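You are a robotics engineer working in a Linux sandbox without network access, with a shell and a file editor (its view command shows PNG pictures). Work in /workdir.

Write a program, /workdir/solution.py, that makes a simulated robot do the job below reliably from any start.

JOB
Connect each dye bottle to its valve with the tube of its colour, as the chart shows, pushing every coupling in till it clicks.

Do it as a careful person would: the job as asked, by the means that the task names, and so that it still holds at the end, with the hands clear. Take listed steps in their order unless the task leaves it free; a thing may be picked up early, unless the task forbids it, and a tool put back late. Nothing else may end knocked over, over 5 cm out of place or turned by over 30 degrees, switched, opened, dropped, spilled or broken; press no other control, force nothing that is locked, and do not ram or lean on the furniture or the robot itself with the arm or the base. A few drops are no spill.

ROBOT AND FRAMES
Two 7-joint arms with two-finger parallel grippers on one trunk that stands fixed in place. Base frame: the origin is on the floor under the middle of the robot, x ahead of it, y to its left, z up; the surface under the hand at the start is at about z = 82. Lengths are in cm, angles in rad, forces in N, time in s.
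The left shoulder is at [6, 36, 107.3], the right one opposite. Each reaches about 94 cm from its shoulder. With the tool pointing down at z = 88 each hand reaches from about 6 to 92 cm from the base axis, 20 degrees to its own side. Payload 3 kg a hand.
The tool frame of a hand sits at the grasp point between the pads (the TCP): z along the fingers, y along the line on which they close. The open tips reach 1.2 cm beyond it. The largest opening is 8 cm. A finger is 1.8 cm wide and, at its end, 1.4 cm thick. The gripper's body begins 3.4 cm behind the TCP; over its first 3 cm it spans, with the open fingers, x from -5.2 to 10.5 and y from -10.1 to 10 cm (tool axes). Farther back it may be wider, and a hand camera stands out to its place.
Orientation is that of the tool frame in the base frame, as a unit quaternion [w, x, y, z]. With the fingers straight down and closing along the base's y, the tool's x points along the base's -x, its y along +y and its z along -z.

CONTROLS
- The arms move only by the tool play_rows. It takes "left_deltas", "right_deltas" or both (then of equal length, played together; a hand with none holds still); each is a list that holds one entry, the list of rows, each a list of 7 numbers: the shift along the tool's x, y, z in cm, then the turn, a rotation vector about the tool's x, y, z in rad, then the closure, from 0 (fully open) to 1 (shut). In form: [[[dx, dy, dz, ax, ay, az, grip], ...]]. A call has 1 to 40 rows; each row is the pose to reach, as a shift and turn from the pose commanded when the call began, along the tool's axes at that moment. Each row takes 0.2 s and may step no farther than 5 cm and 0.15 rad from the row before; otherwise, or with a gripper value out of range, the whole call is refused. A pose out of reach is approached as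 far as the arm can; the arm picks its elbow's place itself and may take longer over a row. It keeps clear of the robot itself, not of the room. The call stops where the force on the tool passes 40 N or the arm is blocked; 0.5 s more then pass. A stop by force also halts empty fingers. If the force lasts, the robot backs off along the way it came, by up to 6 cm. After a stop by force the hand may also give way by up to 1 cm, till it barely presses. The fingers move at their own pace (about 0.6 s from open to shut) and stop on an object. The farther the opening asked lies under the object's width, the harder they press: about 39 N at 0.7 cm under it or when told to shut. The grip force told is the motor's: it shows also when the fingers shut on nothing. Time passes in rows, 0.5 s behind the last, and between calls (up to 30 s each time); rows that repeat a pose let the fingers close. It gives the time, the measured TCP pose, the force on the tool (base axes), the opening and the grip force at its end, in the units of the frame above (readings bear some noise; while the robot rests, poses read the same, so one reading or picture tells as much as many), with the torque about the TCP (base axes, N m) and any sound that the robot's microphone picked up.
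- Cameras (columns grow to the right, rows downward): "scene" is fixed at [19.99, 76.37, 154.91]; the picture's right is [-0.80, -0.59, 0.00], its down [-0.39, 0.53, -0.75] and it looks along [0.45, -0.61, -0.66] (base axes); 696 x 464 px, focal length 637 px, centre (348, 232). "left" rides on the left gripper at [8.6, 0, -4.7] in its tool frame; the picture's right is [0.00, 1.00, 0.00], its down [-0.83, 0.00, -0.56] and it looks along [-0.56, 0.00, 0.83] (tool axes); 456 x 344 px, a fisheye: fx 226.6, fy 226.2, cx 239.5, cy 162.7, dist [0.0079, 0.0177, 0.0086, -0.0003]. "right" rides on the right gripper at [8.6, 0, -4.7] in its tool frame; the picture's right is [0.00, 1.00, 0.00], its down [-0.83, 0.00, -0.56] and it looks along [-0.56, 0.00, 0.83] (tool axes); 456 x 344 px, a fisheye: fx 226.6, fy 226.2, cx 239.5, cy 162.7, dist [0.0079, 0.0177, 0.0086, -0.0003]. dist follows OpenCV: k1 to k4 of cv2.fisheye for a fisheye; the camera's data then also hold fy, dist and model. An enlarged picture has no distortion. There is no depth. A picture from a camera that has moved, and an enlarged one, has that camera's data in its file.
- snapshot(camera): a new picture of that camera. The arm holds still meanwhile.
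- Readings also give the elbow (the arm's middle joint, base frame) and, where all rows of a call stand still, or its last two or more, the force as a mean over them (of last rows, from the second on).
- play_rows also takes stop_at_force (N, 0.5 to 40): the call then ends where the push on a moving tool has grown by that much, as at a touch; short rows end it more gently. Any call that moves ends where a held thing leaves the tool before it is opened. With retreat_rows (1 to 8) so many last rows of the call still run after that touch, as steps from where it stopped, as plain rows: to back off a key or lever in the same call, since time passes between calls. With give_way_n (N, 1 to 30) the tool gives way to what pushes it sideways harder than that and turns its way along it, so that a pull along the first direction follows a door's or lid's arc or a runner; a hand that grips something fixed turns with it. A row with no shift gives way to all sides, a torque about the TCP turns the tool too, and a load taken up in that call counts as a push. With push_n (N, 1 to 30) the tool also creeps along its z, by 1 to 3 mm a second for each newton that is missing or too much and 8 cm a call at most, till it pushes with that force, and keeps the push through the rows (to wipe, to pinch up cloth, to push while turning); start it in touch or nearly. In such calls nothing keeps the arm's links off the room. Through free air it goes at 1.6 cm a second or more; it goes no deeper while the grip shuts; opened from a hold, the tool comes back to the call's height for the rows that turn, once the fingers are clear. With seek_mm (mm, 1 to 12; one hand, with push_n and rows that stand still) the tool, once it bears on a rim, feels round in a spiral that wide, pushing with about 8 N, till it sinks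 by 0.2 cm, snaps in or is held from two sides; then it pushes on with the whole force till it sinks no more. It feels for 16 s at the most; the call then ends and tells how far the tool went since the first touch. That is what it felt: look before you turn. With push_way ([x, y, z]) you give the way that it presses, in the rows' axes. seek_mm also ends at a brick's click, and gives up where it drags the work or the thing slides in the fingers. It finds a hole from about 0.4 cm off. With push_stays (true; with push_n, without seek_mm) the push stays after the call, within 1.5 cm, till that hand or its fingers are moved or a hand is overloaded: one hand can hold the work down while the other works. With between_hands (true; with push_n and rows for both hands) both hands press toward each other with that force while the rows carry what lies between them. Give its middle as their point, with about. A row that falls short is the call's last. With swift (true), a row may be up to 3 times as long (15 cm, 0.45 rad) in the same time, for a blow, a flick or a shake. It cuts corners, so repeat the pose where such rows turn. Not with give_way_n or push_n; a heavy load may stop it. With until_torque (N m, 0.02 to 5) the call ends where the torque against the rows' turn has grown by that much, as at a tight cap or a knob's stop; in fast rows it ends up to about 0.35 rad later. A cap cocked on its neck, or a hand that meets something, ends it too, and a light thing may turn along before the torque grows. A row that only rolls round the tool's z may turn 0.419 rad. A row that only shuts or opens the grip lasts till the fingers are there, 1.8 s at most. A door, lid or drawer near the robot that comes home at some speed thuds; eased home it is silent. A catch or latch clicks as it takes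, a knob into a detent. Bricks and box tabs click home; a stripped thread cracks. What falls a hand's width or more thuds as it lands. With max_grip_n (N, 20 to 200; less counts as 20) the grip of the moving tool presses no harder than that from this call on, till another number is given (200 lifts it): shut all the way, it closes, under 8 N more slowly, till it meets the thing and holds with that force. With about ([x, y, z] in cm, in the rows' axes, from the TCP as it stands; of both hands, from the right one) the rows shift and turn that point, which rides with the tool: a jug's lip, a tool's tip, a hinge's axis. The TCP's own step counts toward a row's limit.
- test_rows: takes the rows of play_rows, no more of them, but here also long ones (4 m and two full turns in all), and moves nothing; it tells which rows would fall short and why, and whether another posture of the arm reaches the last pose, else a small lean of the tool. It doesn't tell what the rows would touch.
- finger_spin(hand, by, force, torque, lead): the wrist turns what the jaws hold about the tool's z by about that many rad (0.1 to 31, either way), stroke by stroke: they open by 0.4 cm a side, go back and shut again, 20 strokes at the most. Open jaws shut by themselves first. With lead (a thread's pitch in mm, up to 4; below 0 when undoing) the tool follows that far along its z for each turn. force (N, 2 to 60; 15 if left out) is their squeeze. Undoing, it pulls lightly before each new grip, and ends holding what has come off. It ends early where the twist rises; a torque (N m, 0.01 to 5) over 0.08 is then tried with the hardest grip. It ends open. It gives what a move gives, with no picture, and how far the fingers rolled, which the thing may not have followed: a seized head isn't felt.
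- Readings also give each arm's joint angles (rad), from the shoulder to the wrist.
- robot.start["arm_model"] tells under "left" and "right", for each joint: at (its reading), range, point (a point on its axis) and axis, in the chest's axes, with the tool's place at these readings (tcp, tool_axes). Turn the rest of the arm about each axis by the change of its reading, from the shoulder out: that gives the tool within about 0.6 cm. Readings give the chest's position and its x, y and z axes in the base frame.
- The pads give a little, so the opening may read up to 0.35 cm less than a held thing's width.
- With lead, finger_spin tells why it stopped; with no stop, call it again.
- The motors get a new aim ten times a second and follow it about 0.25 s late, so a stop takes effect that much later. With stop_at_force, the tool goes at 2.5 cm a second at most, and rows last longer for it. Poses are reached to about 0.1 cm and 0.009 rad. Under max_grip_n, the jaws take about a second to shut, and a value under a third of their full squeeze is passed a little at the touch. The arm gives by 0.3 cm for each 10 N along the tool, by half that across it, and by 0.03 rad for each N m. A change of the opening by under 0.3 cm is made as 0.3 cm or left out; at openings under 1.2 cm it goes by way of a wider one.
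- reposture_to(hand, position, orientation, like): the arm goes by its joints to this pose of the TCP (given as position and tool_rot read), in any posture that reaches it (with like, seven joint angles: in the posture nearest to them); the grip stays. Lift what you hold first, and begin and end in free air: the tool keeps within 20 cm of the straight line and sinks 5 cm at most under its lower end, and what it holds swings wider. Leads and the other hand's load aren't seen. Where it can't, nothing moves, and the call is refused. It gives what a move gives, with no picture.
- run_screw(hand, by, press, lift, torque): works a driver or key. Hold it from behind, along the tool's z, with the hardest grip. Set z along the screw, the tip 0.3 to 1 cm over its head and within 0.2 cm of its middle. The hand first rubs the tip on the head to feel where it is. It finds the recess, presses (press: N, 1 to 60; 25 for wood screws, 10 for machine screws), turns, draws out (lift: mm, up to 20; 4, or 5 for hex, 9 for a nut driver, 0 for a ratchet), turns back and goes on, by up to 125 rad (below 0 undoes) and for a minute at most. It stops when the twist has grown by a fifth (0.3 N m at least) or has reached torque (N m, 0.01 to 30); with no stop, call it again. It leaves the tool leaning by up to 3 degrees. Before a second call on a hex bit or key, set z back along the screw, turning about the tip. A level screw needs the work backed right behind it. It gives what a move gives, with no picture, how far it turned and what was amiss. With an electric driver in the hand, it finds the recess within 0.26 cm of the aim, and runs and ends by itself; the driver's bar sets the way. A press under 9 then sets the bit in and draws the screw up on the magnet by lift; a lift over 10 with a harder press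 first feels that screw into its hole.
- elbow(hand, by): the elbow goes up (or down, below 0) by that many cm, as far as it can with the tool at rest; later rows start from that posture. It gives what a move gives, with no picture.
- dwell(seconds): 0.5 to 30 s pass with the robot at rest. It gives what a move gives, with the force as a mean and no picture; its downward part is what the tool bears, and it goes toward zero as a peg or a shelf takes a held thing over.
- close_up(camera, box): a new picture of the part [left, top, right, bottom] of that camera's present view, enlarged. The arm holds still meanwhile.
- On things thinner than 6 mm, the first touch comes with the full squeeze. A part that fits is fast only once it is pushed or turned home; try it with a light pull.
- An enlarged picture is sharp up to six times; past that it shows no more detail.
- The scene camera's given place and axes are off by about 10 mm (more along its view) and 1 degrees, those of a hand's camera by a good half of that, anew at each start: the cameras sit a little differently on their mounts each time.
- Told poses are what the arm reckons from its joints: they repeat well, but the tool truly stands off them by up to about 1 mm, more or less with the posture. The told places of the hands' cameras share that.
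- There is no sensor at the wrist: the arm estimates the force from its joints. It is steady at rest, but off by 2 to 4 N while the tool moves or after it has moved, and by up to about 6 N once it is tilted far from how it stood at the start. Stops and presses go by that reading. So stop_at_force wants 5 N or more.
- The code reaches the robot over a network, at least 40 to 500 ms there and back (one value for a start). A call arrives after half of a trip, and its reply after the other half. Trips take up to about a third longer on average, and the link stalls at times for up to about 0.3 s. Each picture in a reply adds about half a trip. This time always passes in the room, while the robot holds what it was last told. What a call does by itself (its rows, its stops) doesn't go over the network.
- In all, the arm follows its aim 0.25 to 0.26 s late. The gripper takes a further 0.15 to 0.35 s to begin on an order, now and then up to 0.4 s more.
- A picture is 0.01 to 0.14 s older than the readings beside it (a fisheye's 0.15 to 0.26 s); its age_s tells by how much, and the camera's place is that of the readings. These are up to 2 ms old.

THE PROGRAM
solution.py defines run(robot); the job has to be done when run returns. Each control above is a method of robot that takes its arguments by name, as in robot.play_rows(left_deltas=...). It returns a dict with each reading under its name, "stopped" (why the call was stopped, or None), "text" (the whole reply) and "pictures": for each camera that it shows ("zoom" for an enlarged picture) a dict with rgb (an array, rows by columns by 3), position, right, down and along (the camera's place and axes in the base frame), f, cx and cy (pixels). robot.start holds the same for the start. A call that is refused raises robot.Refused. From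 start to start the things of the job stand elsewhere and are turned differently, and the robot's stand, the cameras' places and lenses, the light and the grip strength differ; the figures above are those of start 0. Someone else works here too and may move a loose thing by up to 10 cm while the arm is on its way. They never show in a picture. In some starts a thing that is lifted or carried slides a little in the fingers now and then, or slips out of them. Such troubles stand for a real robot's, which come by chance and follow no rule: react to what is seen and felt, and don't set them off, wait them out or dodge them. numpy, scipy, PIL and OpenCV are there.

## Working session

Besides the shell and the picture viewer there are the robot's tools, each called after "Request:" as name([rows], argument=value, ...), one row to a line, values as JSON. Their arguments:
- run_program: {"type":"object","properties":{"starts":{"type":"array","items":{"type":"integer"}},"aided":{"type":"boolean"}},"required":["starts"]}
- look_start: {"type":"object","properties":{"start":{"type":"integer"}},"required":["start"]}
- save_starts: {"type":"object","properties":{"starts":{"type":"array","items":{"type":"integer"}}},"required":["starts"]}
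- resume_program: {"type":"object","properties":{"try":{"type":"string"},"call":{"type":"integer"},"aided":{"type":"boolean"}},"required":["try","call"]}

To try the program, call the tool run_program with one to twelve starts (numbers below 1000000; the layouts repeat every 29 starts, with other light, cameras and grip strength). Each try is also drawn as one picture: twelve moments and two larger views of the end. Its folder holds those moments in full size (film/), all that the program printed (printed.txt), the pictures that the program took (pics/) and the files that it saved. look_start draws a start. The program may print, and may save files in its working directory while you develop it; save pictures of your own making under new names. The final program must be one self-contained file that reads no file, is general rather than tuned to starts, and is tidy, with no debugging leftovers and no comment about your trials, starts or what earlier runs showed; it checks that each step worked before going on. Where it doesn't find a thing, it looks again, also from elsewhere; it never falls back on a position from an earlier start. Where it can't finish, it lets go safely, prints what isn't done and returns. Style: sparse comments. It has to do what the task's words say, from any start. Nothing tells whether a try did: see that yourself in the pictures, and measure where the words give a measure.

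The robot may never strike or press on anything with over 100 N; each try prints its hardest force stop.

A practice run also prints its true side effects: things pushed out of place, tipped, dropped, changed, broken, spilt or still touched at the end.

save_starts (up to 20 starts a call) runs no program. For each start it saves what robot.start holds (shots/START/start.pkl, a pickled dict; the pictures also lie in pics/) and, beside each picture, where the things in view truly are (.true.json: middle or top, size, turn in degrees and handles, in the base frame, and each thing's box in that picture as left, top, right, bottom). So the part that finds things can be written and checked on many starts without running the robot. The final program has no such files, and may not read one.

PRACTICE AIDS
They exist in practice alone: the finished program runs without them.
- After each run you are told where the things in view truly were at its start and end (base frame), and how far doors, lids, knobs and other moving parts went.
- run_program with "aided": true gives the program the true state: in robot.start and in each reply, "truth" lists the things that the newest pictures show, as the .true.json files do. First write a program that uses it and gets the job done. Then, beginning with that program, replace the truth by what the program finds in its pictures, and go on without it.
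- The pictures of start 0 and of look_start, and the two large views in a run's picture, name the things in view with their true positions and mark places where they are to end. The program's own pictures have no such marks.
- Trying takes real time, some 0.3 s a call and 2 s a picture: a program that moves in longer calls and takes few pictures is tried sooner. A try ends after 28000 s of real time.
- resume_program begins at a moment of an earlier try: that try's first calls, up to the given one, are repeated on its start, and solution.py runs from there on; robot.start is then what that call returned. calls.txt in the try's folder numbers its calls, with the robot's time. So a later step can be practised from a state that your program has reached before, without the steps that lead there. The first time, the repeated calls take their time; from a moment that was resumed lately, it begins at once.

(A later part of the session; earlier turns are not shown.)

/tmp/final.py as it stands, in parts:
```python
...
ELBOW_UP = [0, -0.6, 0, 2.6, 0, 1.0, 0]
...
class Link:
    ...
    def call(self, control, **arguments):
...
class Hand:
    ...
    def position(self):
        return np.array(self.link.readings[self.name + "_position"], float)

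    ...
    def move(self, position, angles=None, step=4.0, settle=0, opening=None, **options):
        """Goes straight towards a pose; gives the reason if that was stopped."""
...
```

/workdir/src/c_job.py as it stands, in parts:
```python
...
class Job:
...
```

```bash
cd /workdir && cat src/a_vision.py
```

```text
"""Connects the dye bottles of a dosing unit to their valves, as the chart beside it shows.

Lengths are in cm. One hand plugs a coupling in while the other holds the loose unit down.
"""
import collections
import contextlib
import itertools
import re

import cv2
import numpy as np
from scipy.optimize import least_squares, linear_sum_assignment
from scipy.spatial.transform import Rotation

BENCH = 82.0
TRAY_FLOOR = 0.5
PITCH = 4.2
VALVE_HEIGHT = 2.6
BOTTLE_ROW = np.array([8.3, 0.0, 6.2])
RADIUS, HALF_BODY, TO_TIP = 0.71, 1.32, 2.6
FERRULE, TO_FERRULE = 0.39, 1.8
TUBE, SEATED = 0.25, 1.28
X, Y, Z = np.eye(3)

# Hue of each dye, and how far below and above it a pixel may lie (degrees).
HUES = {"red": (-2, 22, 12), "orange": (23, 12, 13), "yellow": (49, 12, 22),
        "green": (130, 35, 35), "blue": (228, 22, 20), "purple": (272, 22, 30)}


def normed(v):
    return v / (np.linalg.norm(v, axis=-1, keepdims=True) + 1e-12)


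def about_z(angle):
    return Rotation.from_rotvec(angle * Z).as_matrix()


def heading(yaw, pitch=0.0):
    return np.stack(np.broadcast_arrays(np.cos(yaw) * np.cos(pitch), np.sin(yaw) * np.cos(pitch),
                                        np.sin(pitch)), -1)


def wrapped(angle):
    return (angle + np.pi) % (2 * np.pi) - np.pi


def ramp(value, zero, one):
    return np.clip((value - zero) / (one - zero), 0, 1)


def patch_points(centre, across, down, half_w, half_h, step):
    s = np.arange(-round(half_w / step), round(half_w / step) + 1) * step
    t = np.arange(-round(half_h / step), round(half_h / step) + 1) * step
    return centre + s[None, :, None] * across + t[:, None, None] * down


def white_point(rgb):
    image = rgb.astype(np.float32)
    top, low = image.max(2), image.min(2)
    pale = (top - low < 0.3 * top) & (top < 250)
    if pale.sum() < 200:
        return np.full(3, 220, np.float32)
    white = np.median(image[pale & (top >= np.percentile(top[pale], 85))], axis=0)
    return white * max(1.0, 170 / white.mean())


def colours_of(rgb, white):
    """Hue, saturation, value, and where orange or yellow is burnt too pale to tell which it is."""
    raw = cv2.GaussianBlur(rgb.astype(np.float32), (0, 0), 0.7)
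    hue, saturation, value = cv2.split(cv2.cvtColor(np.minimum(raw, 255 * white / white.max()) / white,
                                                    cv2.COLOR_RGB2HSV))
    red, green, blue = cv2.split(raw)
    warmth = 1 - blue / white[2] * white[1] / (green + 1)
    burnt = (red > 250) & (warmth > 0.05) & ((rgb.min(2) > 250).mean() > 0.03)
    hue = np.where(burnt & (green < 240) & (warmth < 0.6), np.minimum(hue, 27), hue)
    pale = burnt & (green >= 240) & (warmth < 0.3)
    return hue, np.where(pale, np.clip(3 * warmth - 0.1, saturation, 0.6), saturation), value, pale


class View:
    """A picture with its camera; `mount` corrects the told place (turn, shift; camera axes)."""

    def __init__(self, picture, mount=None, white=None):
        self.white = white_point(picture["rgb"]) if white is None else white
        self.image = (picture["rgb"] / self.white).astype(np.float32)
        self.colours = colours_of(picture["rgb"], self.white)
        u, _, vt = np.linalg.svd(np.array([picture[k] for k in ("right", "down", "along")], float))
        self.told_axes, self.told_place = u @ vt, np.array(picture["position"], float)
        self.f = np.array([picture["f"], picture.get("fy", picture["f"])], float)
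        self.c = np.array([picture["cx"], picture["cy"]], float)
        self.k = np.array(picture["dist"], float) if picture.get("model") == "fisheye" else None
        self.set_mount(np.zeros(6) if mount is None else mount)

    def set_mount(self, mount):
        self.axes = Rotation.from_rotvec(mount[:3]).as_matrix() @ self.told_axes
        self.place = self.told_place + mount[3:] @ self.told_axes

    def _stretch(self, t):
        t2, k = t * t, self.k
        return 1 + t2 * (k[0] + t2 * (k[1] + t2 * (k[2] + t2 * k[3])))

    def project(self, points):
        q = (np.asarray(points, float) - self.place) @ self.axes.T
        if self.k is None:
            return q[..., :2] / np.maximum(q[..., 2:], 1e-3) * self.f + self.c
        r = np.hypot(q[..., 0], q[..., 1]) + 1e-9
        t = np.arctan2(r, q[..., 2])
        return q[..., :2] * (t * self._stretch(t) / r)[..., None] * self.f + self.c

    def ray(self, pixels):
        m = (np.asarray(pixels, float) - self.c) / self.f
        if self.k is None:
            return normed(np.concatenate([m, np.ones_like(m[..., :1])], -1) @ self.axes)
        d = np.linalg.norm(m, axis=-1) + 1e-9
        t = d
        for _ in range(12):
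            t = d / self._stretch(t)
        return np.concatenate([m * (np.sin(t) / d)[..., None], np.cos(t)[..., None]], -1) @ self.axes

    def on_level(self, pixels, z):
        r = self.ray(pixels)
        return self.place + r * ((z - self.place[2]) / np.minimum(r[..., 2], -1e-3))[..., None]

    def inside(self, pixels, margin=0):
        h, w = self.image.shape[:2]
        return ((pixels >= margin) & (pixels <= [w - 1 - margin, h - 1 - margin])).all(-1)

    def sample(self, points, image=None, order=cv2.INTER_LINEAR):
        """The picture at an array (rows, columns, 3) of points in the room."""
        return lookup(self.image if image is None else image, self.project(points), order)

    def _hue_share(self, colour):
        hue, saturation, value, pale = self.colours
        middle, below, above = HUES[colour]
        off = (hue - middle + 180) % 360 - 180
        share = ramp(off, -below - 3, -below + 3) * ramp(off, above + 3, above - 3)
        return np.where(pale, colour in ("orange", "yellow"), share), saturation, value

    def tint(self, colour):
        """How strongly each pixel has that colour, from 0 to about 0.8."""
        share, saturation, value = self._hue_share(colour)
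        return (share * saturation * value * ramp(saturation, 0.12, 0.3)).astype(np.float32)

    def dye_at(self, middle, axis):
        """The colour of the coupling that lies there."""
        body = patch_points(middle, axis, np.cross(Z, axis), 1.2, 0.6, 0.1)
        return max(HUES, key=lambda colour: self.sample(body, self.tint(colour)).mean())

    def crossed(self, colour, middle, frame):
        """Whether a tube of another colour lies over the coupling that is held there."""
        top = patch_points(middle + frame @ [-0.3, 0, RADIUS], frame[:, 0], frame[:, 1], 0.9, 0.25, 0.05)
        share, hue, saturation, value = (self.sample(top, image.astype(np.float32), cv2.INTER_NEAREST)
                                         for image in (self._hue_share(colour)[0], *self.colours[:3]))
        foreign = (share < 0.5) & (np.abs((hue - HUES[colour][0] + 180) % 360 - 180) > 20)
        note("crossed", float((foreign & (saturation > 0.5) & (value > 0.08) & (value < 0.8)).mean()))
        return (foreign & (saturation > 0.5) & (value > 0.08) & (value < 0.8)).mean() > 0.1

    def silhouette(self, colour):
        """1 on a thing of that colour, its highlights and shade included, and 0 on a pale ground."""
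        share, saturation, value = self._hue_share(colour)
        own = ramp(share * saturation, 0.05, 0.22)
        washed_out = ramp(saturation, 0.1, 0.2) * ramp(saturation, 0.36, 0.28)
        return (np.maximum(own, washed_out) * ramp(saturation * value, 0.02, 0.05)).astype(np.float32)


def lookup(image, pixels, order=cv2.INTER_LINEAR):
    uv = np.clip(pixels, -1e4, 1e4).astype(np.float32)
    return cv2.remap(image, uv[..., 0], uv[..., 1], order)


class Solid:
    """A box from `low` to `high` in a frame of its own."""

    def __init__(self, origin, axes, low, high):
        self.origin, self.axes, self.low, self.high = origin, axes, np.array(low), np.array(high)

    def gap(self, points):
        q = (points - self.origin) @ self.axes
        out = np.maximum(self.low - q, q - self.high)
        return np.linalg.norm(np.maximum(out, 0), axis=-1) + np.minimum(out.max(-1), 0)

    def hides(self, eye, points, margin=0.25):
        start, way = (eye - self.origin) @ self.axes, (points - eye) @ self.axes + 1e-9
        a, b = (self.low - margin - start) / way, (self.high + margin - start) / way
        enter, leave = np.minimum(a, b).max(-1), np.maximum(a, b).min(-1)
        return (enter < leave) & (enter < 1) & (leave > 0)


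class Unit:
    """The dosing unit. Its x goes into the sockets, its y to the left; origin amid the valve faces.

    Sockets 0 to 5 are the valves and 6 to 11 the bottles, each from left to right.
    """

    def __init__(self, origin, yaw):
        self.origin, self.yaw, self.axes = np.array(origin, float), float(yaw), about_z(yaw)
        row = np.outer((2.5 - np.arange(6)) * PITCH, Y)
        self.places = np.vstack([row, row + BOTTLE_ROW])
        self.sockets = self.world(self.places)
        self.bench = self.origin[2] - VALVE_HEIGHT
        self.dyes = self.world([[[10.6, y + dy, z] for dy in (-1.2, -0.9, 0.9, 1.2) for z in (6.6, 7.2, 7.8)]
                                for y in row[:, 1]])

    def world(self, local):
        return self.origin + np.asarray(local, float) @ self.axes.T

    def local(self, point):
        return (np.asarray(point, float) - self.origin) @ self.axes

    def solids(self, plugged):
        boxes = [((0.6, -13, -2.6), (8, 13, 2.8)), ((0, -11.4, -0.9), (0.6, 11.4, 0.9)),
                 ((8, -13, -2.6), (17.5, 13, 4.2)), ((8.3, -11.4, 4.2), (10.3, 11.4, 7.1)),
                 ((10.3, -12.5, 4.2), (14.3, 12.5, 11.5)), ((10.8, -12, 11.5), (13.8, 12, 13.8))]
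        boxes += [(self.places[s] - [3.5, 0.7, 0.7], self.places[s] + [0, 0.7, 0.7]) for s in plugged]
        return [Solid(self.origin, self.axes, *box) for box in boxes]


def rough_unit(view):
    """Where the white block with its row of coloured bottles stands, and how well that fits."""
    image = cv2.GaussianBlur(view.image, (0, 0), 1.0)
    top, low = image.max(2), image.min(2)
    white, dark = ramp(low, 0.4, 0.65), ramp(top, 0.55, 0.4)
    vivid = ramp((top - low) / (top + 0.1), 0.3, 0.5)
    gaps, centres = np.arange(-2, 3) * PITCH, (np.arange(6) - 2.5) * PITCH
    marks = [(white, [(x, y, 2.45) for x in (3.8, 6.3) for y in np.linspace(-12, 12, 9)]),
             (white, [(0.6, y, z) for y in (-12.2, *gaps, 12.2) for z in (-1.5, 1.0)]),
             (dark, [(-1.5, y, -2.35) for y in np.linspace(-12, 12, 9)]),
             (dark, [(8.3, y, 4.05) for y in gaps]),
             (1 - white, [(x, y, 2.45) for x in (3.8, 6.3) for y in (-14, 14)]),
             (vivid, [(11.0, y + d, 6.8) for y in centres for d in (-1.3, 1.3)]),
             (white, [(10.4, y, 11.2) for y in centres]),
             (dark, [(12.3, y, 13.8) for y in centres])]
    step = 0.5
    floor = patch_points(np.array([65.0, 0, BENCH + VALVE_HEIGHT]), Y, X, 60, 45, step)
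    levels = {(n, z): view.sample(floor + z * Z, cue)
              for n, (cue, points) in enumerate(marks) for z in {p[2] for p in points}}
    best = (None, 0.0)
    for yaw in np.radians(np.arange(-30, 31, 3)):
        score = np.zeros(floor.shape[:2], np.float32)
        for n, (_, points) in enumerate(marks):
            for point in points:
                shift = np.round(about_z(yaw)[:2] @ point / step).astype(int)
                score += np.roll(levels[n, point[2]], -shift, (0, 1)) / (len(points) * len(marks))
        i, j = np.unravel_index(score.argmax(), score.shape)
        if score[i, j] > best[1]:
            best = (Unit(floor[i, j], yaw), float(score[i, j]))
    return best


def find_bore(view, centre, axes, search):
    """The pixel of the dark bore of a socket near `centre`, or None."""
    step, radius = 0.05, 0.6
    if not view.inside(view.project(centre), 6):
        return None
    points = patch_points(centre, axes[:, 1], axes[:, 2], search + radius, search + radius, step)
    grey = view.sample(points, order=cv2.INTER_CUBIC).mean(2)
    n = round(radius / step)
    r = np.hypot(*np.mgrid[-n:n + 1, -n:n + 1]) * step
    score = cv2.matchTemplate(grey, ramp(r, 0.25, 0.45).astype(np.float32), cv2.TM_CCOEFF_NORMED,
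                              mask=(r <= radius).astype(np.float32))
    score = np.nan_to_num(score, nan=0, posinf=0, neginf=0)
    i, j = np.unravel_index(score.argmax(), score.shape)
    if score[i, j] < 0.75 or not (0 < i < score.shape[0] - 1 and 0 < j < score.shape[1] - 1):
        return None
    window = grey[i:i + 2 * n + 1, j:j + 2 * n + 1]
    if window[(r > 0.45) & (r < radius)].mean() - window[r < 0.2].mean() < 0.07:
        return None

    def peak(a, b, c):
        return 0.5 * (a - c) / min(a - 2 * b + c, -1e-9)

    shift = peak(*score[i, j - 1:j + 2]) * axes[:, 1] + peak(*score[i - 1:i + 2, j]) * axes[:, 2]
    return view.project(points[i + n, j + n] + shift * step)


def fit_unit(views, unit, sockets, searches, mount=None):
    """Fits the unit to the bores of `sockets`; without a `mount`, its height and the mount as well.

    Gives the unit, the mount and the sockets seen where the fit puts them, once for each view.
    """
    free = 10 if mount is None else 3
    start = np.array([*unit.origin[:2], unit.yaw, unit.origin[2], *(np.zeros(6) if mount is None else mount)])
    spread = np.array([1.0, 1.0, 0.06, 0.5, 0.01, 0.01, 0.01, 0.5, 0.5, 0.7])[:free]

    def build(values):
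        values = np.concatenate([values, start[free:]])
        for view in views:
            view.set_mount(values[4:])
        return Unit(values[[0, 1, 3]], values[2]), values[4:]

    def misses(values):
        placed = build(values)[0].sockets
        return np.concatenate([view.project(placed[list(bores)]) - np.array(list(bores.values()))
                               for view, bores in zip(views, found) if bores])

    values = start[:free]
    for search in searches:
        unit = build(values)[0]
        found = [{s: bore for s in sockets
                  if (bore := find_bore(view, unit.sockets[s], unit.axes, search)) is not None}
                 for view in views]
        if not any(found):
            return unit, start[4:], []
        values = least_squares(lambda v: np.append(misses(v) / 0.4, (v - start[:free]) / spread),
                               values, loss="soft_l1").x
    close = np.linalg.norm(misses(values), axis=1) < 1.2
    return *build(values), [s for s, good in zip(itertools.chain(*found), close) if good]


def outlines(view, centres, axes):
    """Pixels round the outlines of coupling bodies at these poses, and their outward normals."""
    to_eye = view.place - centres
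    along = (to_eye * axes).sum(-1, keepdims=True)
    aside = to_eye - along * axes
    near, across = normed(aside)[:, None], np.cross(axes, normed(aside))[:, None]
    edge = np.arccos(np.minimum(RADIUS / (np.linalg.norm(aside, axis=-1, keepdims=True) + 1e-9), 0.999))
    share = np.linspace(0, 1, 16)
    turns = {end: edge + share * (np.where(end * along > HALF_BODY, 2 * np.pi, 0) - 2 * edge) for end in (-1, 1)}
    rear, front = (view.project((centres + end * HALF_BODY * axes)[:, None] + RADIUS * (
        np.cos(turn)[..., None] * near + np.sin(turn)[..., None] * across)) for end, turn in turns.items())
    front = front[:, ::-1]
    between = np.linspace(0, 1, 12)[1:-1, None]
    corners = np.concatenate([rear, rear[:, -1:] + between * (front[:, :1] - rear[:, -1:]),
                              front, front[:, -1:] + between * (rear[:, :1] - front[:, -1:])], 1)
    sides = np.roll(corners, -1, 1) - corners
    points = corners + sides / 2
    normals = sides[..., ::-1] * [1, -1]
    outward = np.sign((normals * (points - points.mean(1, keepdims=True))).sum((1, 2), keepdims=True))
    behind_ferrule = np.abs((turns[-1][:, 1:] + turns[-1][:, :-1]) / 2 - np.pi) < 0.6
    normals[:, :len(share) - 1][behind_ferrule] = 0
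    return points, normals * outward


def ferrule_outlines(view, centres, axes):
    """As outlines, for the grey ferrule's end; the normals point inwards, as the colour lies round it."""
    ends, across = centres - TO_FERRULE * axes, normed(np.cross(axes, Z))[:, None]
    turn = np.linspace(0, 2 * np.pi, 36, endpoint=False)[:, None]
    points = view.project(ends[:, None] + FERRULE * (np.cos(turn) * across
                                                     + np.sin(turn) * np.cross(axes[:, None], across)))
    return points, view.project(ends)[:, None] - points


def fit_coupling(views, images, frame, centre, spread, starts=((0, 0, 0, 0, 0),), ferrule=False):
    """Fits a coupling to the edges in each view's image; it is thought to lie along the x of `frame`.

    `spread` is the doubt about its shift along the frame's axes, its yaw and its pitch.
    Gives the body's middle, its axis and the share of its outline that shows.
    """
    scales = [view.f[0] / np.linalg.norm(view.place - centre) for view in views]
    parts = [(outlines, 1.0)] + ferrule * [(ferrule_outlines, 0.5)]
    random = np.random.default_rng(0)

    def poses(values):
        return centre + values[:, :3] @ frame.T, heading(values[:, 3], values[:, 4]) @ frame.T

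    def steps(values, images, reach, shape):
        for view, image, scale in zip(views, images, scales):
            points, normals = shape(view, *poses(values))
            offset = normed(normals) * max(1.2, reach * scale)
            inner, outer = lookup(image, points - offset), lookup(image, points + offset)
            lengths = np.linalg.norm(normals, axis=-1)
            floor = 1.0 if ferrule else np.maximum(inner, outer) + 0.1
            yield (inner - outer) / floor, lengths / lengths.sum(1, keepdims=True)

    def misfit(values, images, reach):
        return 0.004 * np.square(values / spread).sum(1) - sum(
            share * (step * weight).sum(1) for shape, share in parts
            for step, weight in steps(values, images, reach, shape))

    def refined(mean):
        covariance = np.diag(np.square(spread))
        for reach in (0.25, 0.12, 0.06, 0.025):
            blurred = [cv2.GaussianBlur(i, (0, 0), max(0.3, 0.5 * reach * s)) for i, s in zip(images, scales)]
            covariance += np.diag(np.square(0.4 * reach * np.array(spread)))
            for _ in range(7):
                values = random.multivariate_normal(mean, covariance, 300)
                best = values[np.argsort(misfit(values, blurred, reach))[:30]]
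                covariance = (best - mean).T @ (best - mean) / len(best)
                mean = best.mean(0)
        return mean[None]

    fit = min(map(refined, np.array(starts, float)), key=lambda values: misfit(values, images, 0.05)[0])
    shown = min(((step > 0.2) * weight).sum() for step, weight in steps(fit, images, 0.07, outlines))
    middle, axis = poses(fit)
    return middle[0], axis[0], float(shown)


def tinted(view, spots, colours):
    """Whether each set of spots shows its colour."""
    return np.array([np.median(view.sample(row[None], view.tint(colour))) > 0.07
                     for row, colour in zip(spots, colours)])


def sorted_colours(views, spots, percentile):
    """Gives each of six sets of spots a colour of its own, or None."""
    table = np.mean([[np.percentile(view.sample(spots, view.tint(colour)), percentile, axis=-1)
                      for colour in HUES] for view in views], axis=0).T
    chosen = linear_sum_assignment(-table)[1]
    if (chosen == table.argmax(1)).all() and table.max(1).min() > 0.06:
        return [list(HUES)[n] for n in chosen]
    return None


def read_chart(view, bench):
    """The colour of the line that ends at each of the chart's six valve dots, and the chart's board."""
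    pitch, height, lean = 6.35, 7.6, 0.55
    grey = view.image.max(2)
    match = np.zeros_like(grey)
    for radius in (2.5, 3.5, 4.5, 6):
        n = int(np.ceil(1.7 * radius))
        dot = ramp(np.hypot(*np.mgrid[-n:n + 1, -n:n + 1]), radius - 1, radius + 1).astype(np.float32)
        padded = cv2.copyMakeBorder(grey, n, n, n, n, cv2.BORDER_REPLICATE)
        match = np.maximum(match, cv2.matchTemplate(padded, dot, cv2.TM_CCOEFF_NORMED))
    peaks = np.argwhere((match == cv2.dilate(match, np.ones((7, 7)))) & (match > 0.75) & (grey < 0.5))
    dots = view.on_level(peaks[np.argsort(-match[tuple(peaks.T)])[:40], ::-1], bench + height)
    for first, last in itertools.permutations(dots, 2):
        span = first - last
        if abs(np.linalg.norm(span) / (5 * pitch) - 1) > 0.12 or span[1] < abs(span[0]):
            continue
        off = np.linalg.norm(np.linspace(first, last, 6)[:, None] - dots, axis=-1)
        if off.min(1).max() > 0.9:
            continue
        row, left = dots[off.argmin(1)], normed(span)
        up = np.cos(lean) * Z + np.sin(lean) * np.cross(left, Z)
        stub = patch_points(1.4 * up, left, up, 0.4, 0.3, 0.1).reshape(-1, 3)
        colours = sorted_colours([view], row[:, None] + stub, 75)
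        if colours:
            axes = np.column_stack([np.cross(left, up), left, up])
            return colours, Solid(row.mean(0), axes, (0, -21, -9), (8, 21, 22))
    return None, None


class Ground:
    """The bench round the unit, seen from above in one picture, less what the solids hide."""

    STEP = 0.15

    def __init__(self, view, unit, solids, edge):
        self.view = view
        centre = np.array([unit.origin[0] + 2, view.place[1], unit.bench + RADIUS + TRAY_FLOOR / 2])
        self.points = patch_points(centre, Y, X, 36, 27, self.STEP)
        self.pixels = view.project(self.points)
        coarse = self.points[::2, ::2]
        hidden = np.any([solid.hides(view.place, coarse) for solid in solids], axis=0)
        hidden = hidden.repeat(2, 0).repeat(2, 1)[:self.points.shape[0], :self.points.shape[1]]
        self.seen = (view.inside(self.pixels) & ~hidden & (self.points[..., 0] > edge)
                     & (np.abs(self.points[..., 1] - unit.origin[1]) < 57))
        self.tints = {colour: lookup(view.tint(colour), self.pixels) * self.seen for colour in HUES}

    def clutter(self, colour, middle=None, axis=None):
        """Where tubes lie, less that colour: all of it, or only the stretch at `middle`."""
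        taken = np.any([tint > 0.07 for name, tint in self.tints.items() if name != colour], axis=0)
        if middle is not None:
            offset, way = (self.points - middle)[..., :2], normed(axis[:2])
            apart = np.linalg.norm(offset - np.clip(offset @ way, -3, 1)[..., None] * way, axis=-1)
            taken |= (self.tints[colour] > 0.07) & (apart > 1.25)
        return taken.astype(np.float32)

    def lies_left(self, colour, middle, axis):
        """Whether the rest of a tube lies to the left of its coupling."""
        offsets = self.points[self.tints[colour] > 0.1] - middle
        return (offsets[np.linalg.norm(offsets, axis=1) < 20] @ np.cross(Z, axis)).sum() > 0

    def at(self, image, points):
        cells = (np.asarray(points)[..., 1::-1] - self.points[0, 0, 1::-1]) / self.STEP
        flat = lookup(image.astype(np.float32), cells.reshape(-1, cells.shape[-2], 2))
        return flat.reshape(cells.shape[:-1])

    def couplings(self, colour):
        """The couplings of that colour that lie about, as (middle, axis towards the stem, doubt)."""
        tint = self.tints[colour]
        thick = cv2.morphologyEx(tint, cv2.MORPH_OPEN, disc(3))
        thick = cv2.GaussianBlur(thick * (cv2.morphologyEx(tint, cv2.MORPH_OPEN, disc(13)) < 0.08), (0, 0), 3)
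        peaks = np.argwhere((thick == cv2.dilate(thick, disc(4))) & (thick > 0.06))
        found = []
        for i, j in sorted(peaks, key=lambda p: -thick[tuple(p)])[:8]:
            if any(np.linalg.norm((self.points[i, j] - middle)[:2]) < 1.2 for middle, *_ in found):
                continue
            strength = np.minimum(tint / thick[i, j], 1)
            centre, yaw = self._likeliest(strength, self.points[i, j])
            middle, axis, shown = fit_coupling([self.view], [self.view.tint(colour)], about_z(yaw), centre,
                                               [0.4, 0.3, 0.15, 0.2, 0.05])
            behind, before = (self._tube_behind(strength, middle, way) for way in (axis, -axis))
            if shown > 0.55 and behind > 0.12:
                body, tube = (self.at(tint, patch_points(middle - back * axis, axis, np.cross(Z, axis), 0.8, 1.3, 0.2))
                              for back in (0, 3.3))
                slim = ramp(body.sum() / (tube.sum() + 1e-6), 2.4, 1.4)
                found.append((middle, axis, 6 * max(0, 0.9 - shown) + 1.5 * (before > 0.5 * behind) + 2 * slim))
        return [coupling for coupling in found if coupling[2] < 2]

    def stretches(self, colour):
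        """Points along the tube of that colour, as (point, direction up to its sign)."""
        tint, found = cv2.GaussianBlur(self.tints[colour], (0, 0), 1.5), []
        yaws = np.radians(np.arange(0, 180, 10))
        along = np.linspace(-1.2, 1.2, 9)[:, None] * heading(yaws)[:, None]
        ridge = (tint > 0.06) & (tint > 2 * cv2.morphologyEx(tint, cv2.MORPH_OPEN, disc(4)))
        while ridge.any():
            cell = np.unravel_index((tint * ridge).argmax(), tint.shape)
            point = self.points[cell]
            ridge &= np.linalg.norm(self.points - point, axis=-1) > 1.5
            line = self.at(tint, point + along).min(1)
            if line.max() > 0.5 * tint[cell]:
                low = self.view.on_level(self.view.project(point), point[2] - RADIUS + TUBE)
                found.append((low, heading(yaws[line.argmax()])))
        return found

    def along_tube(self, colour, start):
        """How far from `start` each place is, going along the tube; about 50 where that is cut off."""
        tube = cv2.dilate((self.tints[colour] > 0.05).astype(np.uint8), disc(5))
        reached = (np.linalg.norm((self.points - start)[..., :2], axis=-1) < 3).astype(np.uint8)
        length = np.zeros(tube.shape)
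        for _ in range(110):
            reached = cv2.dilate(reached, disc(3)) & tube
            length += 3 * self.STEP * (1 - reached)
        return length

    def _likeliest(self, strength, near):
        yaws = np.radians(np.arange(0, 180, 10))
        axes, sides = heading(yaws)[:, None], heading(yaws + np.pi / 2)[:, None]

        def mean(centre, across):
            a, b = (m.reshape(-1, 1) for m in np.meshgrid(np.linspace(-1.15, 1.15, 7), across))
            return self.at(strength, centre + a * axes + b * sides).mean(1)

        centres = [near + [*shift, 0] for shift in itertools.product(np.linspace(-0.6, 0.6, 5), repeat=2)]
        score = np.array([mean(c, (-0.45, 0, 0.45)) - 0.7 * mean(c, (-1.15, 1.15)) for c in centres])
        i, j = np.unravel_index(score.argmax(), score.shape)
        ways = (yaws[j], yaws[j] + np.pi)
        return centres[i], max(ways, key=lambda yaw: self._tube_behind(strength, centres[i], heading(yaw)))

    def _tube_behind(self, strength, middle, axis):
        back, swing = np.meshgrid(np.linspace(2.6, 4.1, 6), np.linspace(-0.3, 0.3, 13), indexing="ij")
        points = middle - back[..., None] * heading(np.arctan2(axis[1], axis[0]) + swing)
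        return self.at(strength, points).max(1).mean()


def disc(radius):
    return cv2.getStructuringElement(cv2.MORPH_ELLIPSE, (2 * radius + 1, 2 * radius + 1))
```

```bash
cd /workdir && cat src/dbg.py src/x3.py src/x8.py src/x9.py mk.sh final.sh dev/resume.py dev/off.py dev/l.py dev/v.py dev/sub.py; ls runs | tail -30
```

```text
import pickle
np.set_printoptions(suppress=True, precision=2, linewidth=200)
LOG = open("log.txt", "w", buffering=1)
LINK = []
def note(tag, *things):
    out = [np.round(t, 2).tolist() if isinstance(t, (np.ndarray, float, np.floating)) else t for t in things]
    link = LINK[0]
    colours = [t for t in things if isinstance(t, str) and t in HUES]
    points = [t for t in things if isinstance(t, np.ndarray) and t.shape == (3,) and t[2] > 70]
    truth = [t for t in link.readings.get("truth", []) if colours and t["name"] == colours[0] + " coupling"]
    if truth and points:
        truth = [min(truth, key=lambda t: np.linalg.norm(t["centre"] - points[0]))]
    extra = [(t["centre"], t.get("yaw", -90) + 90, 90 - t.get("tilt", 90)) for t in truth]
    print(f"#{link.count} p{link.pics} t{link.readings['time']:.0f} {tag}", *out, *(["TRUE", *extra] if extra else []), file=LOG)
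_call = Link.call
Link.count = Link.pics = 0
def call(self, control, **arguments):
    LINK[:] = [self]
    reply = _call(self, control, **arguments)
    self.count += 1
    if reply.get("pictures"):
        self.pics += 1
        pickle.dump({**self.readings}, open(f"p{self.pics:03d}.pkl", "wb"))
    extra = [l for l in reply["text"].split("\n") if l and not l.startswith(("left", "right", "chest", "time", "truth", "taken", "stops so far"))]
    extra = [e.split("; the commanded")[0] for e in extra if "changed by as much as was asked" not in e]
    if control == "play_rows" and extra:
        note("   reply", [k for k in arguments if k.endswith("deltas")][0][0], *extra)
    return reply
Link.call = call
def ends(job):
    out = []
    for t in job.link.readings.get("truth", []):
        if t["name"].endswith("coupling") and job.unit is not None:
            p = job.unit.local(t["centre"])
            if min(np.linalg.norm(job.unit.places - [0.9, 0, 0] - p, axis=1)) > 0.6:
                out.append(f"{t['name'][:3]}({p[0]:.0f},{p[1]:.0f},{p[2] + 2.6:.1f},{(t.get('yaw', -90) + 180) % 180 - 90:.0f})")
    return " ".join(sorted(out))
LIMIT, MAXT = 12, 99
_note = note
TROUBLES = []
def note(tag, *things):
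    _note(tag, *things)
    if tag == "TROUBLE":
        TROUBLES.append(things)
        if len(TROUBLES) > MAXT:
            raise RuntimeError("too many troubles")
_run = run
def run(robot):
    try:
        _run(robot)
    except RuntimeError as e:
        print("ABORT", e)
    robot.snapshot(camera="scene")
    print("time", LINK[0].readings["time"], "troubles", len(TROUBLES), LINK[0].sounds.count("snap"), "snaps", LINK[0].sounds.count("pop"), "pops")
LIMIT, MAXT = 12, 12

LIMIT, MAXT = 6, 4
_init = Job.__init__
def init(self, robot):
    pictures = {n: robot.snapshot(camera=n)["pictures"][n] for n in ("left", "right")}
    start = dict(robot.start); start.update(robot.dwell(seconds=0.5)); start["pictures"] = pictures
    class R:
        def __getattr__(self, k): return start if k == "start" else getattr(robot, k)
    _init(self, R())
    self.unit, self.edge, self.wanted = Unit([59.182264135879045, 2.042957385335655, 84.69889248069032], 0.0025589082034003464), 40.182264135879045, ['yellow', 'green', 'red', 'purple', 'blue', 'orange', 'red', 'yellow', 'blue', 'green', 'orange', 'purple']
    self.board = Solid(*map(np.array, [[71.81839007163347, 37.016714667241644, 89.69889248069033], [[0.8525241381499226, -0.0009490213225933713, 0.5226869935536923], [0.0008090639494681938, 0.9999995496791315, 0.0004960413253024384], [-0.522687228930626, 0.0, 0.8525245220595057]], [0, -21, -9], [8, 21, 22]]))
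    for hand, (m, b, w) in zip(self.hands, [([0.0016294367288108608, 0.01473585070722903, 0.005010865979936993, -0.018111907352959852, 0.006096398020519064, 0.613295112009671], 82.09889248069032, [184.0, 181.5, 180.0]), ([0.0008427674477073632, 0.004999646710009151, 0.006764952730718598, 0.577420958736927, 0.05276930643137561, 0.3467766653828736], 81.9016383103752, [202.5, 202.0, 197.0])]):
        hand.mount, hand.bench, hand.white = np.array(m), b, np.array(w, np.float32)
    self.plugged, self.started = set([0, 7, 1, 9]), set([2])
    self.hoisted = {self.wanted[s] for s in self.plugged | self.started}
    pass
Job.__init__ = init
_todo = Job.todo
Job.todo = lambda self: _todo(self)[:len(_todo(self)) - 12 + LIMIT]
def run(robot):
    start = dict(robot.start); start.update(robot.dwell(seconds=0.5))
    start["pictures"] = {n: robot.snapshot(camera=n)["pictures"][n] for n in ("left", "right")}
    class R:
        def __getattr__(self, k): return start if k == "start" else getattr(robot, k)
    job = Job(R()); h = job.right; h.closure = 1 - 2.5 / 8; h.yaw = -1
    p, a, ax = h.position, h.angles, h.axes
    def test(shift, turn):
        row = [*(np.array(shift, float) @ ax), *Rotation.from_matrix(ax.T @ attitude(a + turn)).as_rotvec(), h.closure]
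        print(shift, turn, robot.test_rows(right_deltas=[[[*map(float, row)]]])["text"][:330].replace("\n", " | "))
    for shift, turn in (((0, 0, .5), (0, 0, 0)), ((0, 0, 5), (0, 0, 0)), ((0, 0, 2), (.15, 0, 0)), ((0, 0, 5), (.3, 0, 0)), ((1, 0, 2), (0, 0, 0)), ((0, 0, 2), (0, -.15, 0)), ((0, 0, 2), (0, .15, 0))):
        test(shift, np.array(turn))
    print(h.link.call("play_rows", right_deltas=[[[*map(float, 0.5 * Z @ ax), 0, 0, 0, h.closure]]])["text"][:700])
    for shift, turn in (((0, 0, 2), (.15, 0, 0)), ((0, 0, 3), (0, 0, 0)), ((0, 0, 3), (0.2, 0, 0)), ((0, 0, 3), (0, 0, 0))):
        q = h.position; h.move(q + shift, h.angles + turn, step=0.5); print(shift, turn, h.position - q, h.angles, h.link.readings["right_joint angles"])
#!/bin/sh
cd /workdir; cat src/a_vision.py src/b_robot.py src/c_job.py src/dbg.py $1 > solution.py; python -m py_compile solution.py; rm -rf __pycache__; date
#!/bin/sh
cd /workdir; cat src/a_vision.py src/b_robot.py src/c_job.py | grep -v '^ *note(' > ${1:-solution.py}
python -m py_compile ${1:-solution.py}; rm -rf __pycache__; python -m pyflakes ${1:-solution.py} 2>/dev/null
grep -n "note(\|ends(self\|LIMIT\|open(" ${1:-solution.py}; awk 'length > 120 {print FILENAME": "FNR" is long"}' ${1:-solution.py}; wc -l ${1:-solution.py}; date
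exec(open('/workdir/dev/off.py').read())
# resume.py RUN plugged started limit maxt [extra]
r=sys.argv[1]; j=job_of(r); plugged=eval(sys.argv[2]); started=eval(sys.argv[3])
L=lambda a:np.asarray(a).tolist()
open('/workdir/src/x8.py','w').write(f'''
LIMIT, MAXT = {sys.argv[4]}, {sys.argv[5]}
_init = Job.__init__
def init(self, robot):
    pictures = {{n: robot.snapshot(camera=n)["pictures"][n] for n in ("left", "right")}}
    start = dict(robot.start); start.update(robot.dwell(seconds=0.5)); start["pictures"] = pictures
    class R:
        def __getattr__(self, k): return start if k == "start" else getattr(robot, k)
    _init(self, R())
    self.unit, self.edge, self.wanted = Unit({L(j.unit.origin)}, {j.unit.yaw}), {j.edge}, {j.wanted}
    self.board = Solid(*map(np.array, {[L(j.board.origin),L(j.board.axes),L(j.board.low),L(j.board.high)]}))
    for hand, (m, b, w) in zip(self.hands, {[(L(h.mount),float(h.bench),L(h.white)) for h in j.hands]}):
        hand.mount, hand.bench, hand.white = np.array(m), b, np.array(w, np.float32)
    self.plugged, self.started = set({plugged}), set({started})
    self.hoisted = {{self.wanted[s] for s in self.plugged | self.started}}
    {sys.argv[6] if len(sys.argv)>6 else 'pass'}
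Job.__init__ = init
_todo = Job.todo
Job.todo = lambda self: _todo(self)[:len(_todo(self)) - 12 + LIMIT]
''')
import sys,pickle,time,glob,re,ast,os,types
sys.path.insert(0,'/workdir/dev')
from mont import mont
exec(''.join(open(f'/workdir/src/{n}.py').read() for n in ('a_vision','b_robot','c_job')))
np.set_printoptions(suppress=True,linewidth=200,precision=2)
def note(*a): print(*a)
def ends(j): return ''
def pk(r,n): return pickle.load(open(f'/workdir/runs/{r}/p{n:03d}.pkl','rb'))
def job_of(r):
    """a Job calibrated from the run's first pictures"""
    f=f'/tmp/job_{r}.pkl'; st=int(r.split('start')[1])%29
    j=Job(types.SimpleNamespace(start=pickle.load(open(f'/workdir/shots/{st}/start.pkl','rb'))))
    if os.path.exists(f): C=pickle.load(open(f,'rb'))
    else:
        C={}; pics={'left':[],'right':[]}; n=1
        while len(pics['left'])<7:
            (k,p),=pk(r,n)['pictures'].items(); pics[k].append(p); n+=1
        if int(r[:3])>=21: pics['right']=pics['right'][:-1]
        o=ast.literal_eval(re.search(r'scene (\[.*?\])',open(f'/workdir/runs/{r}/log.txt').read()).group(1))
        u=Unit(o,min((rough_unit(View(p))[0] for p in pics['right']+pics['left'][:2]),key=lambda u:np.linalg.norm(u.origin-o)).yaw)
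        for h,ps in (('right',pics['right'][-6:]),('left',pics['left'][:6])):
            vs=[View(p) for p in ps]; u,m,seen=fit_unit(vs,u,range(12),(1.5,.9,.5,.4)); C[h]=(m,u.bench,np.median([v.white for v in vs],axis=0))
        C['unit']=(u.origin,u.yaw); C['chart']=pics['left'][6]; pickle.dump(C,open(f,'wb'))
    j.unit=Unit(*C['unit'])
    for h in j.hands: h.mount,h.bench,h.white=C[h.name]
    c,j.board=read_chart(View(C['chart'],j.left.mount,j.left.white),j.left.bench); j.wanted=c+['red','yellow','blue','green','orange','purple']; j.edge=j.unit.origin[0]-FRONT_EDGE
    return j
def view_of(j,r,n,hand=None):
    d=pk(r,n); (k,p),=d['pictures'].items(); j.link.readings.update(d)
    h=min(j.hands,key=lambda h:np.linalg.norm(h.position-p['position'])); return View(p,h.mount,h.white),h
def ground_of(j,r,n):
    v,h=view_of(j,r,n); return Ground(v,j.unit_for(h),j.solids(),j.edge),h
def draw(g,colour,extra=()):
    im=np.ascontiguousarray((np.clip(lookup(g.view.image,g.pixels),0,1.15)*220*(0.4+0.6*g.seen[...,None])).astype(np.uint8)[...,::-1])
    c=g.clutter(colour); im[(c>0)]=im[c>0]//2+np.array([100,0,100],np.uint8)
    cell=lambda q:tuple(np.round((q[1::-1]-g.points[0,0,1::-1])/g.STEP).astype(int).tolist())
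    for p,a in g.stretches(colour): cv2.line(im,cell(p-.5*a),cell(p+.5*a),(0,0,0),1)
    for p,a,s in g.couplings(colour): cv2.arrowedLine(im,cell(p),cell(p+4*a),(255,255,0),1)
    for p in extra: cv2.circle(im,cell(p),5,(0,255,0),1)
    return np.ascontiguousarray(im[::-1,::-1])
import sys,re
# l.py RUN keep-pattern [from call] [to call] [width]
run,keep=sys.argv[1],sys.argv[2]; lo,hi,w=(list(map(int,sys.argv[3:]))+[0,9999,170][len(sys.argv)-3:])
for l in open(f'/workdir/runs/{run}/log.txt'):
    l=l.rstrip(); n=int(re.match(r'#(\d+)',l).group(1)) if l.startswith('#') else lo
    l=re.sub(r' stops so far: \d+(, the hardest at \d+ N)?','',l)
    if re.search(r'reply [lr]$',l) or not lo<=n<=hi or not re.search(keep,l): continue
    l=re.sub(r' (blu|ora|red|yel|gre|pur)\([-0-9]+,-?([2-5]\d|1[5-9]),1.[123],-?\d+\)','',l) if 'landed' not in l and 'laid' not in l else l
    for a,b in ((r'stopped in row \d+ \((left|right) hand\):',''),(r'the (left|right) tool went since the first touch','went'),('it sank and bears again, or is held from two sides','sank'),(', ',','),(r'\.0\b',''),(r'\(the readings.*',''),(r'; the commanded.*',''),(' +',' '),(r'\b0\.','.'),(r'-0\b(?!\.)','0')): l=re.sub(a,b,l)
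    print(l[:w])
import sys,pickle,numpy as np,cv2
sys.path.insert(0,'/workdir/dev')
from mont import mont
import glob
if __name__=='__main__':
    run=glob.glob('/workdir/runs/'+sys.argv[1]+'*')[0] if '_' not in sys.argv[1] else '/workdir/runs/'+sys.argv[1]
    ims=[]
    for n in sys.argv[3:]:
        d=pickle.load(open(f'{run}/p{int(n):03d}.pkl','rb')); k,p=list(d['pictures'].items())[0]
        im=np.ascontiguousarray(p['rgb'][:,:,::-1] if k=='scene' else p['rgb'][::-1,::-1,::-1]); cv2.putText(im,n,(3,18),0,.6,(0,255,255),2); ims.append(im)
    mont(ims,'/workdir/pics/m.png',int(sys.argv[2]),456)
def sub(path, old, new, n=1):
    p='/workdir/src/'+path+'.py'; s=open(p).read()
    assert s.count(old)==n,(s.count(old),old)
    open(p,'w').write(s.replace(old,new))
026_start63
026_start64
026_start65
027_start66
027_start67
027_start68
027_start69
027_start70
027_start72
027_start73
027_start74
027_start75
027_start77
027_start80
027_start81
028_start69
029_start75
030_start100
030_start101
030_start102
030_start103
030_start104
030_start105
030_start106
030_start107
030_start108
030_start109
030_start110
030_start111
031_start101
```

```bash
cd /workdir && cp -r src src_030 && python dev/l.py 030_start101 "." 575 640 230 | head -50; cat > src/x9.py <<'E'
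def run(robot):
    start = dict(robot.start); start.update(robot.dwell(seconds=0.5))
    start["pictures"] = {n: robot.snapshot(camera=n)["pictures"][n] for n in ("left", "right")}
    class R:
        def __getattr__(self, k): return start if k == "start" else getattr(robot, k)
    job = Job(R()); h = job.right; h.closure = 1 - 2.5 / 8; h.yaw = -1
    p, a, ax = h.position, h.angles, h.axes
    def show(tag):
        print(tag, h.position - p, h.angles, h.link.readings["right_joint angles"], h.link.readings["right_elbow"], h.force)
    show("start")
    for by in (3, -3):
        try:
            print(h.link.call("elbow", hand="right", by=by)["text"][:200].replace("\n", " | "))
        except Trouble as t:
            print(t)
        show(f"elbow {by}")
        q = h.position; h.move(q + [0, 0, 1], step=0.5); show("up")
        if h.position[2] > q[2] + 0.5: break
    for up, like in ((10, h.link.readings["right_joint angles"]), (10, ELBOW_UP), (20, ELBOW_UP)):
        try:
            print(h.link.call("reposture_to", hand="right", position=[*map(float, p + up * Z)], orientation=h.link.readings["right_tool_rot"], like=like)["text"][:200].replace("\n", " | "))
        except Trouble as t:
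            print(t)
        show(f"reposture {up}")
        if h.position[2] > p[2] + 5: break
    q = h.position; h.move(q + [0, 0, 3], step=0.5); show("up")
E
./mk.sh src/x9.py
```

```text
#576 p102 t1129 hold [.05,.02,-.15] [1,1.5,28.2] [2.717,-1.101,-1.96,1.983,-2.025,.548,.246]
#577 p102 t1130 aim [.02,.25,.1] orange [50.82,-23.64,85.28] socket [54.35,-23.46,84.54] [1.073,.239,-.649,2.594,.969,.15,-.499] TRUE ([51.7,-23.6,84.6],1,-1)
#578 p102 t1134 in [.08,0,-.02] [-3.3,2.6,-1.4] orange [51.5,-23.71,85.23] TRUE ([52.3,-23.6,84.6],1,-1)
#579 p102 t1138 pressed [.58,.01,-.04] [-10.8,.7,-.1] orange [52,-23.7,85.21] TRUE ([52.8,-23.6,84.5],1,-1)
#580 p102 t1140 reply r heard: snap
#580 p102 t1140 push 21 False ['snap'] [.51,-.01,.01] [-12.8,4,.4] orange [52.51,-23.7,85.22] TRUE ([53.3,-23.6,84.6],1,-1)
#590 p103 t1162 posture left [1.122,-1.162,-.866,2.569,-.904,1.408,.712] [-.016,-.681,-.009,2.649,-.007,.972,-.021] [.02,-.03,.03]
#590 p103 t1162 PLUGGED 5 ora(-12,-25,.8,-57)
#592 p103 t1165 survey right [-9.04,-25.15,17.39]
#593 p104 t1165 seen orange [41.87,-38.13,83.02] [.55,-.84,-.04] [-12.69,-24.99,-1.52] 0 False [0,0] TRUE ([42.1,-38.5,82.7],-57,0)
#593 p104 t1165 ADVANCE orange 10 right 0 0 TRUE ([53.3,-23.6,84.6],1,-1) ([42.1,-38.5,82.7],-57,0)
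#596 p105 t1170 near orange [41.85,-37.95,82.86] [.54,-.84,-.01] .98 TRUE ([42.1,-38.5,82.7],-57,0)
#599 p105 t1176 touch right 0 0 [-1,.37,0] 2.92 [-.01,.06,.79] [-1.166,-.054,1.073,2.847,-1.206,.258,2.065]
#602 p105 t1180 touch right 0 0 [-1,.37,0] 2.92 [-.01,.05,.79] [-1.166,-.054,1.072,2.847,-1.206,.258,2.065]
#602 p105 t1180 TROUBLE the fingers don't get down to the orange tube ora(-12,-25,.8,-57) [[-.014,-.682,-.01,2.649,-.007,.972,-.021],[-1.166,-.054,1.072,2.847,-1.206,.258,2.065]]
#610 p105 t1187 TROUBLE the right hand can't reach [ 41.5 -37.4 94. ] ora(-12,-25,.8,-57) [[-.014,-.682,-.01,2.649,-.007,.972,-.021],[-1.166,-.054,1.072,2.847,-1.206,.258,2.065]]
#618 p105 t1194 TROUBLE the right hand can't reach [ 41.5 -37.4 94. ] ora(-12,-25,.8,-57) [[-.014,-.682,-.01,2.649,-.007,.972,-.021],[-1.166,-.054,1.072,2.847,-1.206,.258,2.065]]
#626 p105 t1201 TROUBLE the right hand can't reach [ 41.5 -37.4 94. ] ora(-12,-25,.8,-57) [[-.014,-.682,-.01,2.649,-.007,.972,-.021],[-1.166,-.054,1.072,2.847,-1.206,.258,2.065]]
#634 p105 t1208 TROUBLE the right hand can't reach [ 41.5 -37.4 94. ] ora(-12,-25,.8,-57) [[-.014,-.682,-.01,2.649,-.007,.972,-.021],[-1.166,-.054,1.072,2.847,-1.206,.258,2.065]]
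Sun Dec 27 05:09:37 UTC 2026
```

Request:
resume_program(try="030_start101", call=602)

```text
start 101: the program ran to its end; ended at 1190 s after 9 calls; force stops 0; side effects: none; picture: runs/032_start101/film.png
truly, at the start (base frame, cm): red tube middle [54.4, -43.4, 82.8]; red coupling middle [65.0, -42.2, 83.2], turned -95.0 degrees; red coupling middle [64.7, -46.2, 83.2], turned -95.0 degrees; yellow tube middle [46.9, 7.4, 82.8]; yellow coupling middle [57.4, 9.3, 83.2], turned -91.0 degrees; yellow coupling middle [57.3, 5.3, 83.2], turned -91.0 degrees; blue tube middle [47.2, 23.5, 82.8]; blue coupling middle [57.7, 25.3, 83.2], turned -91.0 degrees; blue coupling middle [57.6, 21.3, 83.2], turned -91.0 degrees; green tube middle [53.8, -51.4, 82.8]; green coupling middle [64.4, -50.2, 83.2], turned -95.0 degrees; green coupling middle [64.1, -54.2, 83.2], turned -95.0 degrees; orange tube middle [47.1, 15.4, 82.8]; orange coupling middle [57.6, 17.3, 83.2], turned -91.0 degrees; orange coupling middle [57.5, 13.3, 83.2], turned -91.0 degrees; purple tube middle [55.1, -35.5, 82.8]
truly, at the end (base frame, cm): red tube middle [49.7, -3.6, 87.2]; red coupling middle [53.3, -11.0, 84.6], turned -90.0 degrees; red coupling middle [61.5, -2.6, 90.8], turned -90.0 degrees; yellow tube middle [51.3, -7.3, 85.9]; yellow coupling middle [53.2, -2.6, 84.6], turned -90.0 degrees; yellow coupling middle [61.5, -6.8, 90.8], turned -90.0 degrees; blue tube middle [49.6, -11.8, 87.2]; blue coupling middle [53.3, -19.4, 84.6], turned -90.0 degrees; blue coupling middle [61.6, -11.0, 90.8], turned -90.0 degrees; green tube middle [49.9, -13.5, 84.6]; green coupling middle [53.2, -6.8, 84.6], turned -90.0 degrees; green coupling middle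 [61.6, -15.2, 90.8], turned -90.0 degrees; orange tube middle [40.0, -26.0, 82.8]; orange coupling middle [53.3, -23.6, 84.6], turned -89.0 degrees; orange coupling middle [42.1, -38.5, 82.7], turned -147.0 degrees; purple tube middle [52.0, -22.5, 84.9]
start [0. 0. 0.] [-0.99  0.37 -0.01] [-1.166, -0.054, 1.072, 2.847, -1.206, 0.258, 2.065] [13.5, -35.19, 139.09] [-0.8  3.1  0. ]
time: 1182.4 | left_position: [43.87, 36.97, 111.3] | left_tool_rot: [0.101, 0.001, 0.995, 0.003] | left_contact_force: [-0.3, -1.5, -0.3] | left_torque: [0.0, -0.02, 0.08] | left_gripper_width: 8.0 | left_grip_f
elbow 3 [0. 0. 0.] [-0.99  0.37 -0.01] [-1.166, -0.054, 1.072, 2.847, -1.206, 0.258, 2.065] [13.5, -35.19, 139.09] [-0.8  3.2 -0.2]
up [0. 0. 0.] [-0.99  0.37 -0.01] [-1.166, -0.054, 1.072, 2.847, -1.206, 0.258, 2.065] [13.5, -35.19, 139.09] [-0.8  3.1 -0.1]
time: 1184.7 | left_position: [43.87, 36.97, 111.3] | left_tool_rot: [0.101, 0.001, 0.995, 0.003] | left_contact_force: [-0.3, -1.4, -0.3] | left_torque: [-0.02, -0.02, 0.08] | left_gripper_width: 8.0 | left_grip
elbow -3 [0. 0. 0.] [-0.99  0.37 -0.01] [-1.166, -0.054, 1.072, 2.847, -1.206, 0.258, 2.065] [13.5, -35.19, 139.09] [-0.7  3.2 -0.1]
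up [0. 0. 0.] [-0.99  0.37 -0.01] [-1.166, -0.054, 1.072, 2.847, -1.206, 0.258, 2.065] [13.5, -35.19, 139.09] [-0.9  3.1  0. ]
time: 1188.0 | left_position: [43.86, 36.96, 111.3] | left_tool_rot: [0.101, 0.001, 0.995, 0.002] | left_contact_force: [0.1, 0.1, -1.7] | left_torque: [-0.07, -0.04, -0.02] | left_gripper_width: 8.0 | left_grip_
reposture 10 [-0.02  0.01  9.99] [-0.98  0.37 -0.  ] [-0.318, -0.464, 0.389, 2.953, -0.34, 0.456, 1.328] [0.0, -30.69, 139.01] [-0.2  1.9  0.3]
up [-0.05  0.01 12.99] [-0.98  0.37 -0.  ] [-0.25, -0.555, 0.333, 2.934, -0.274, 0.565, 1.257] [-3.02, -30.89, 138.31] [-0.2  1.6  0.3]
```

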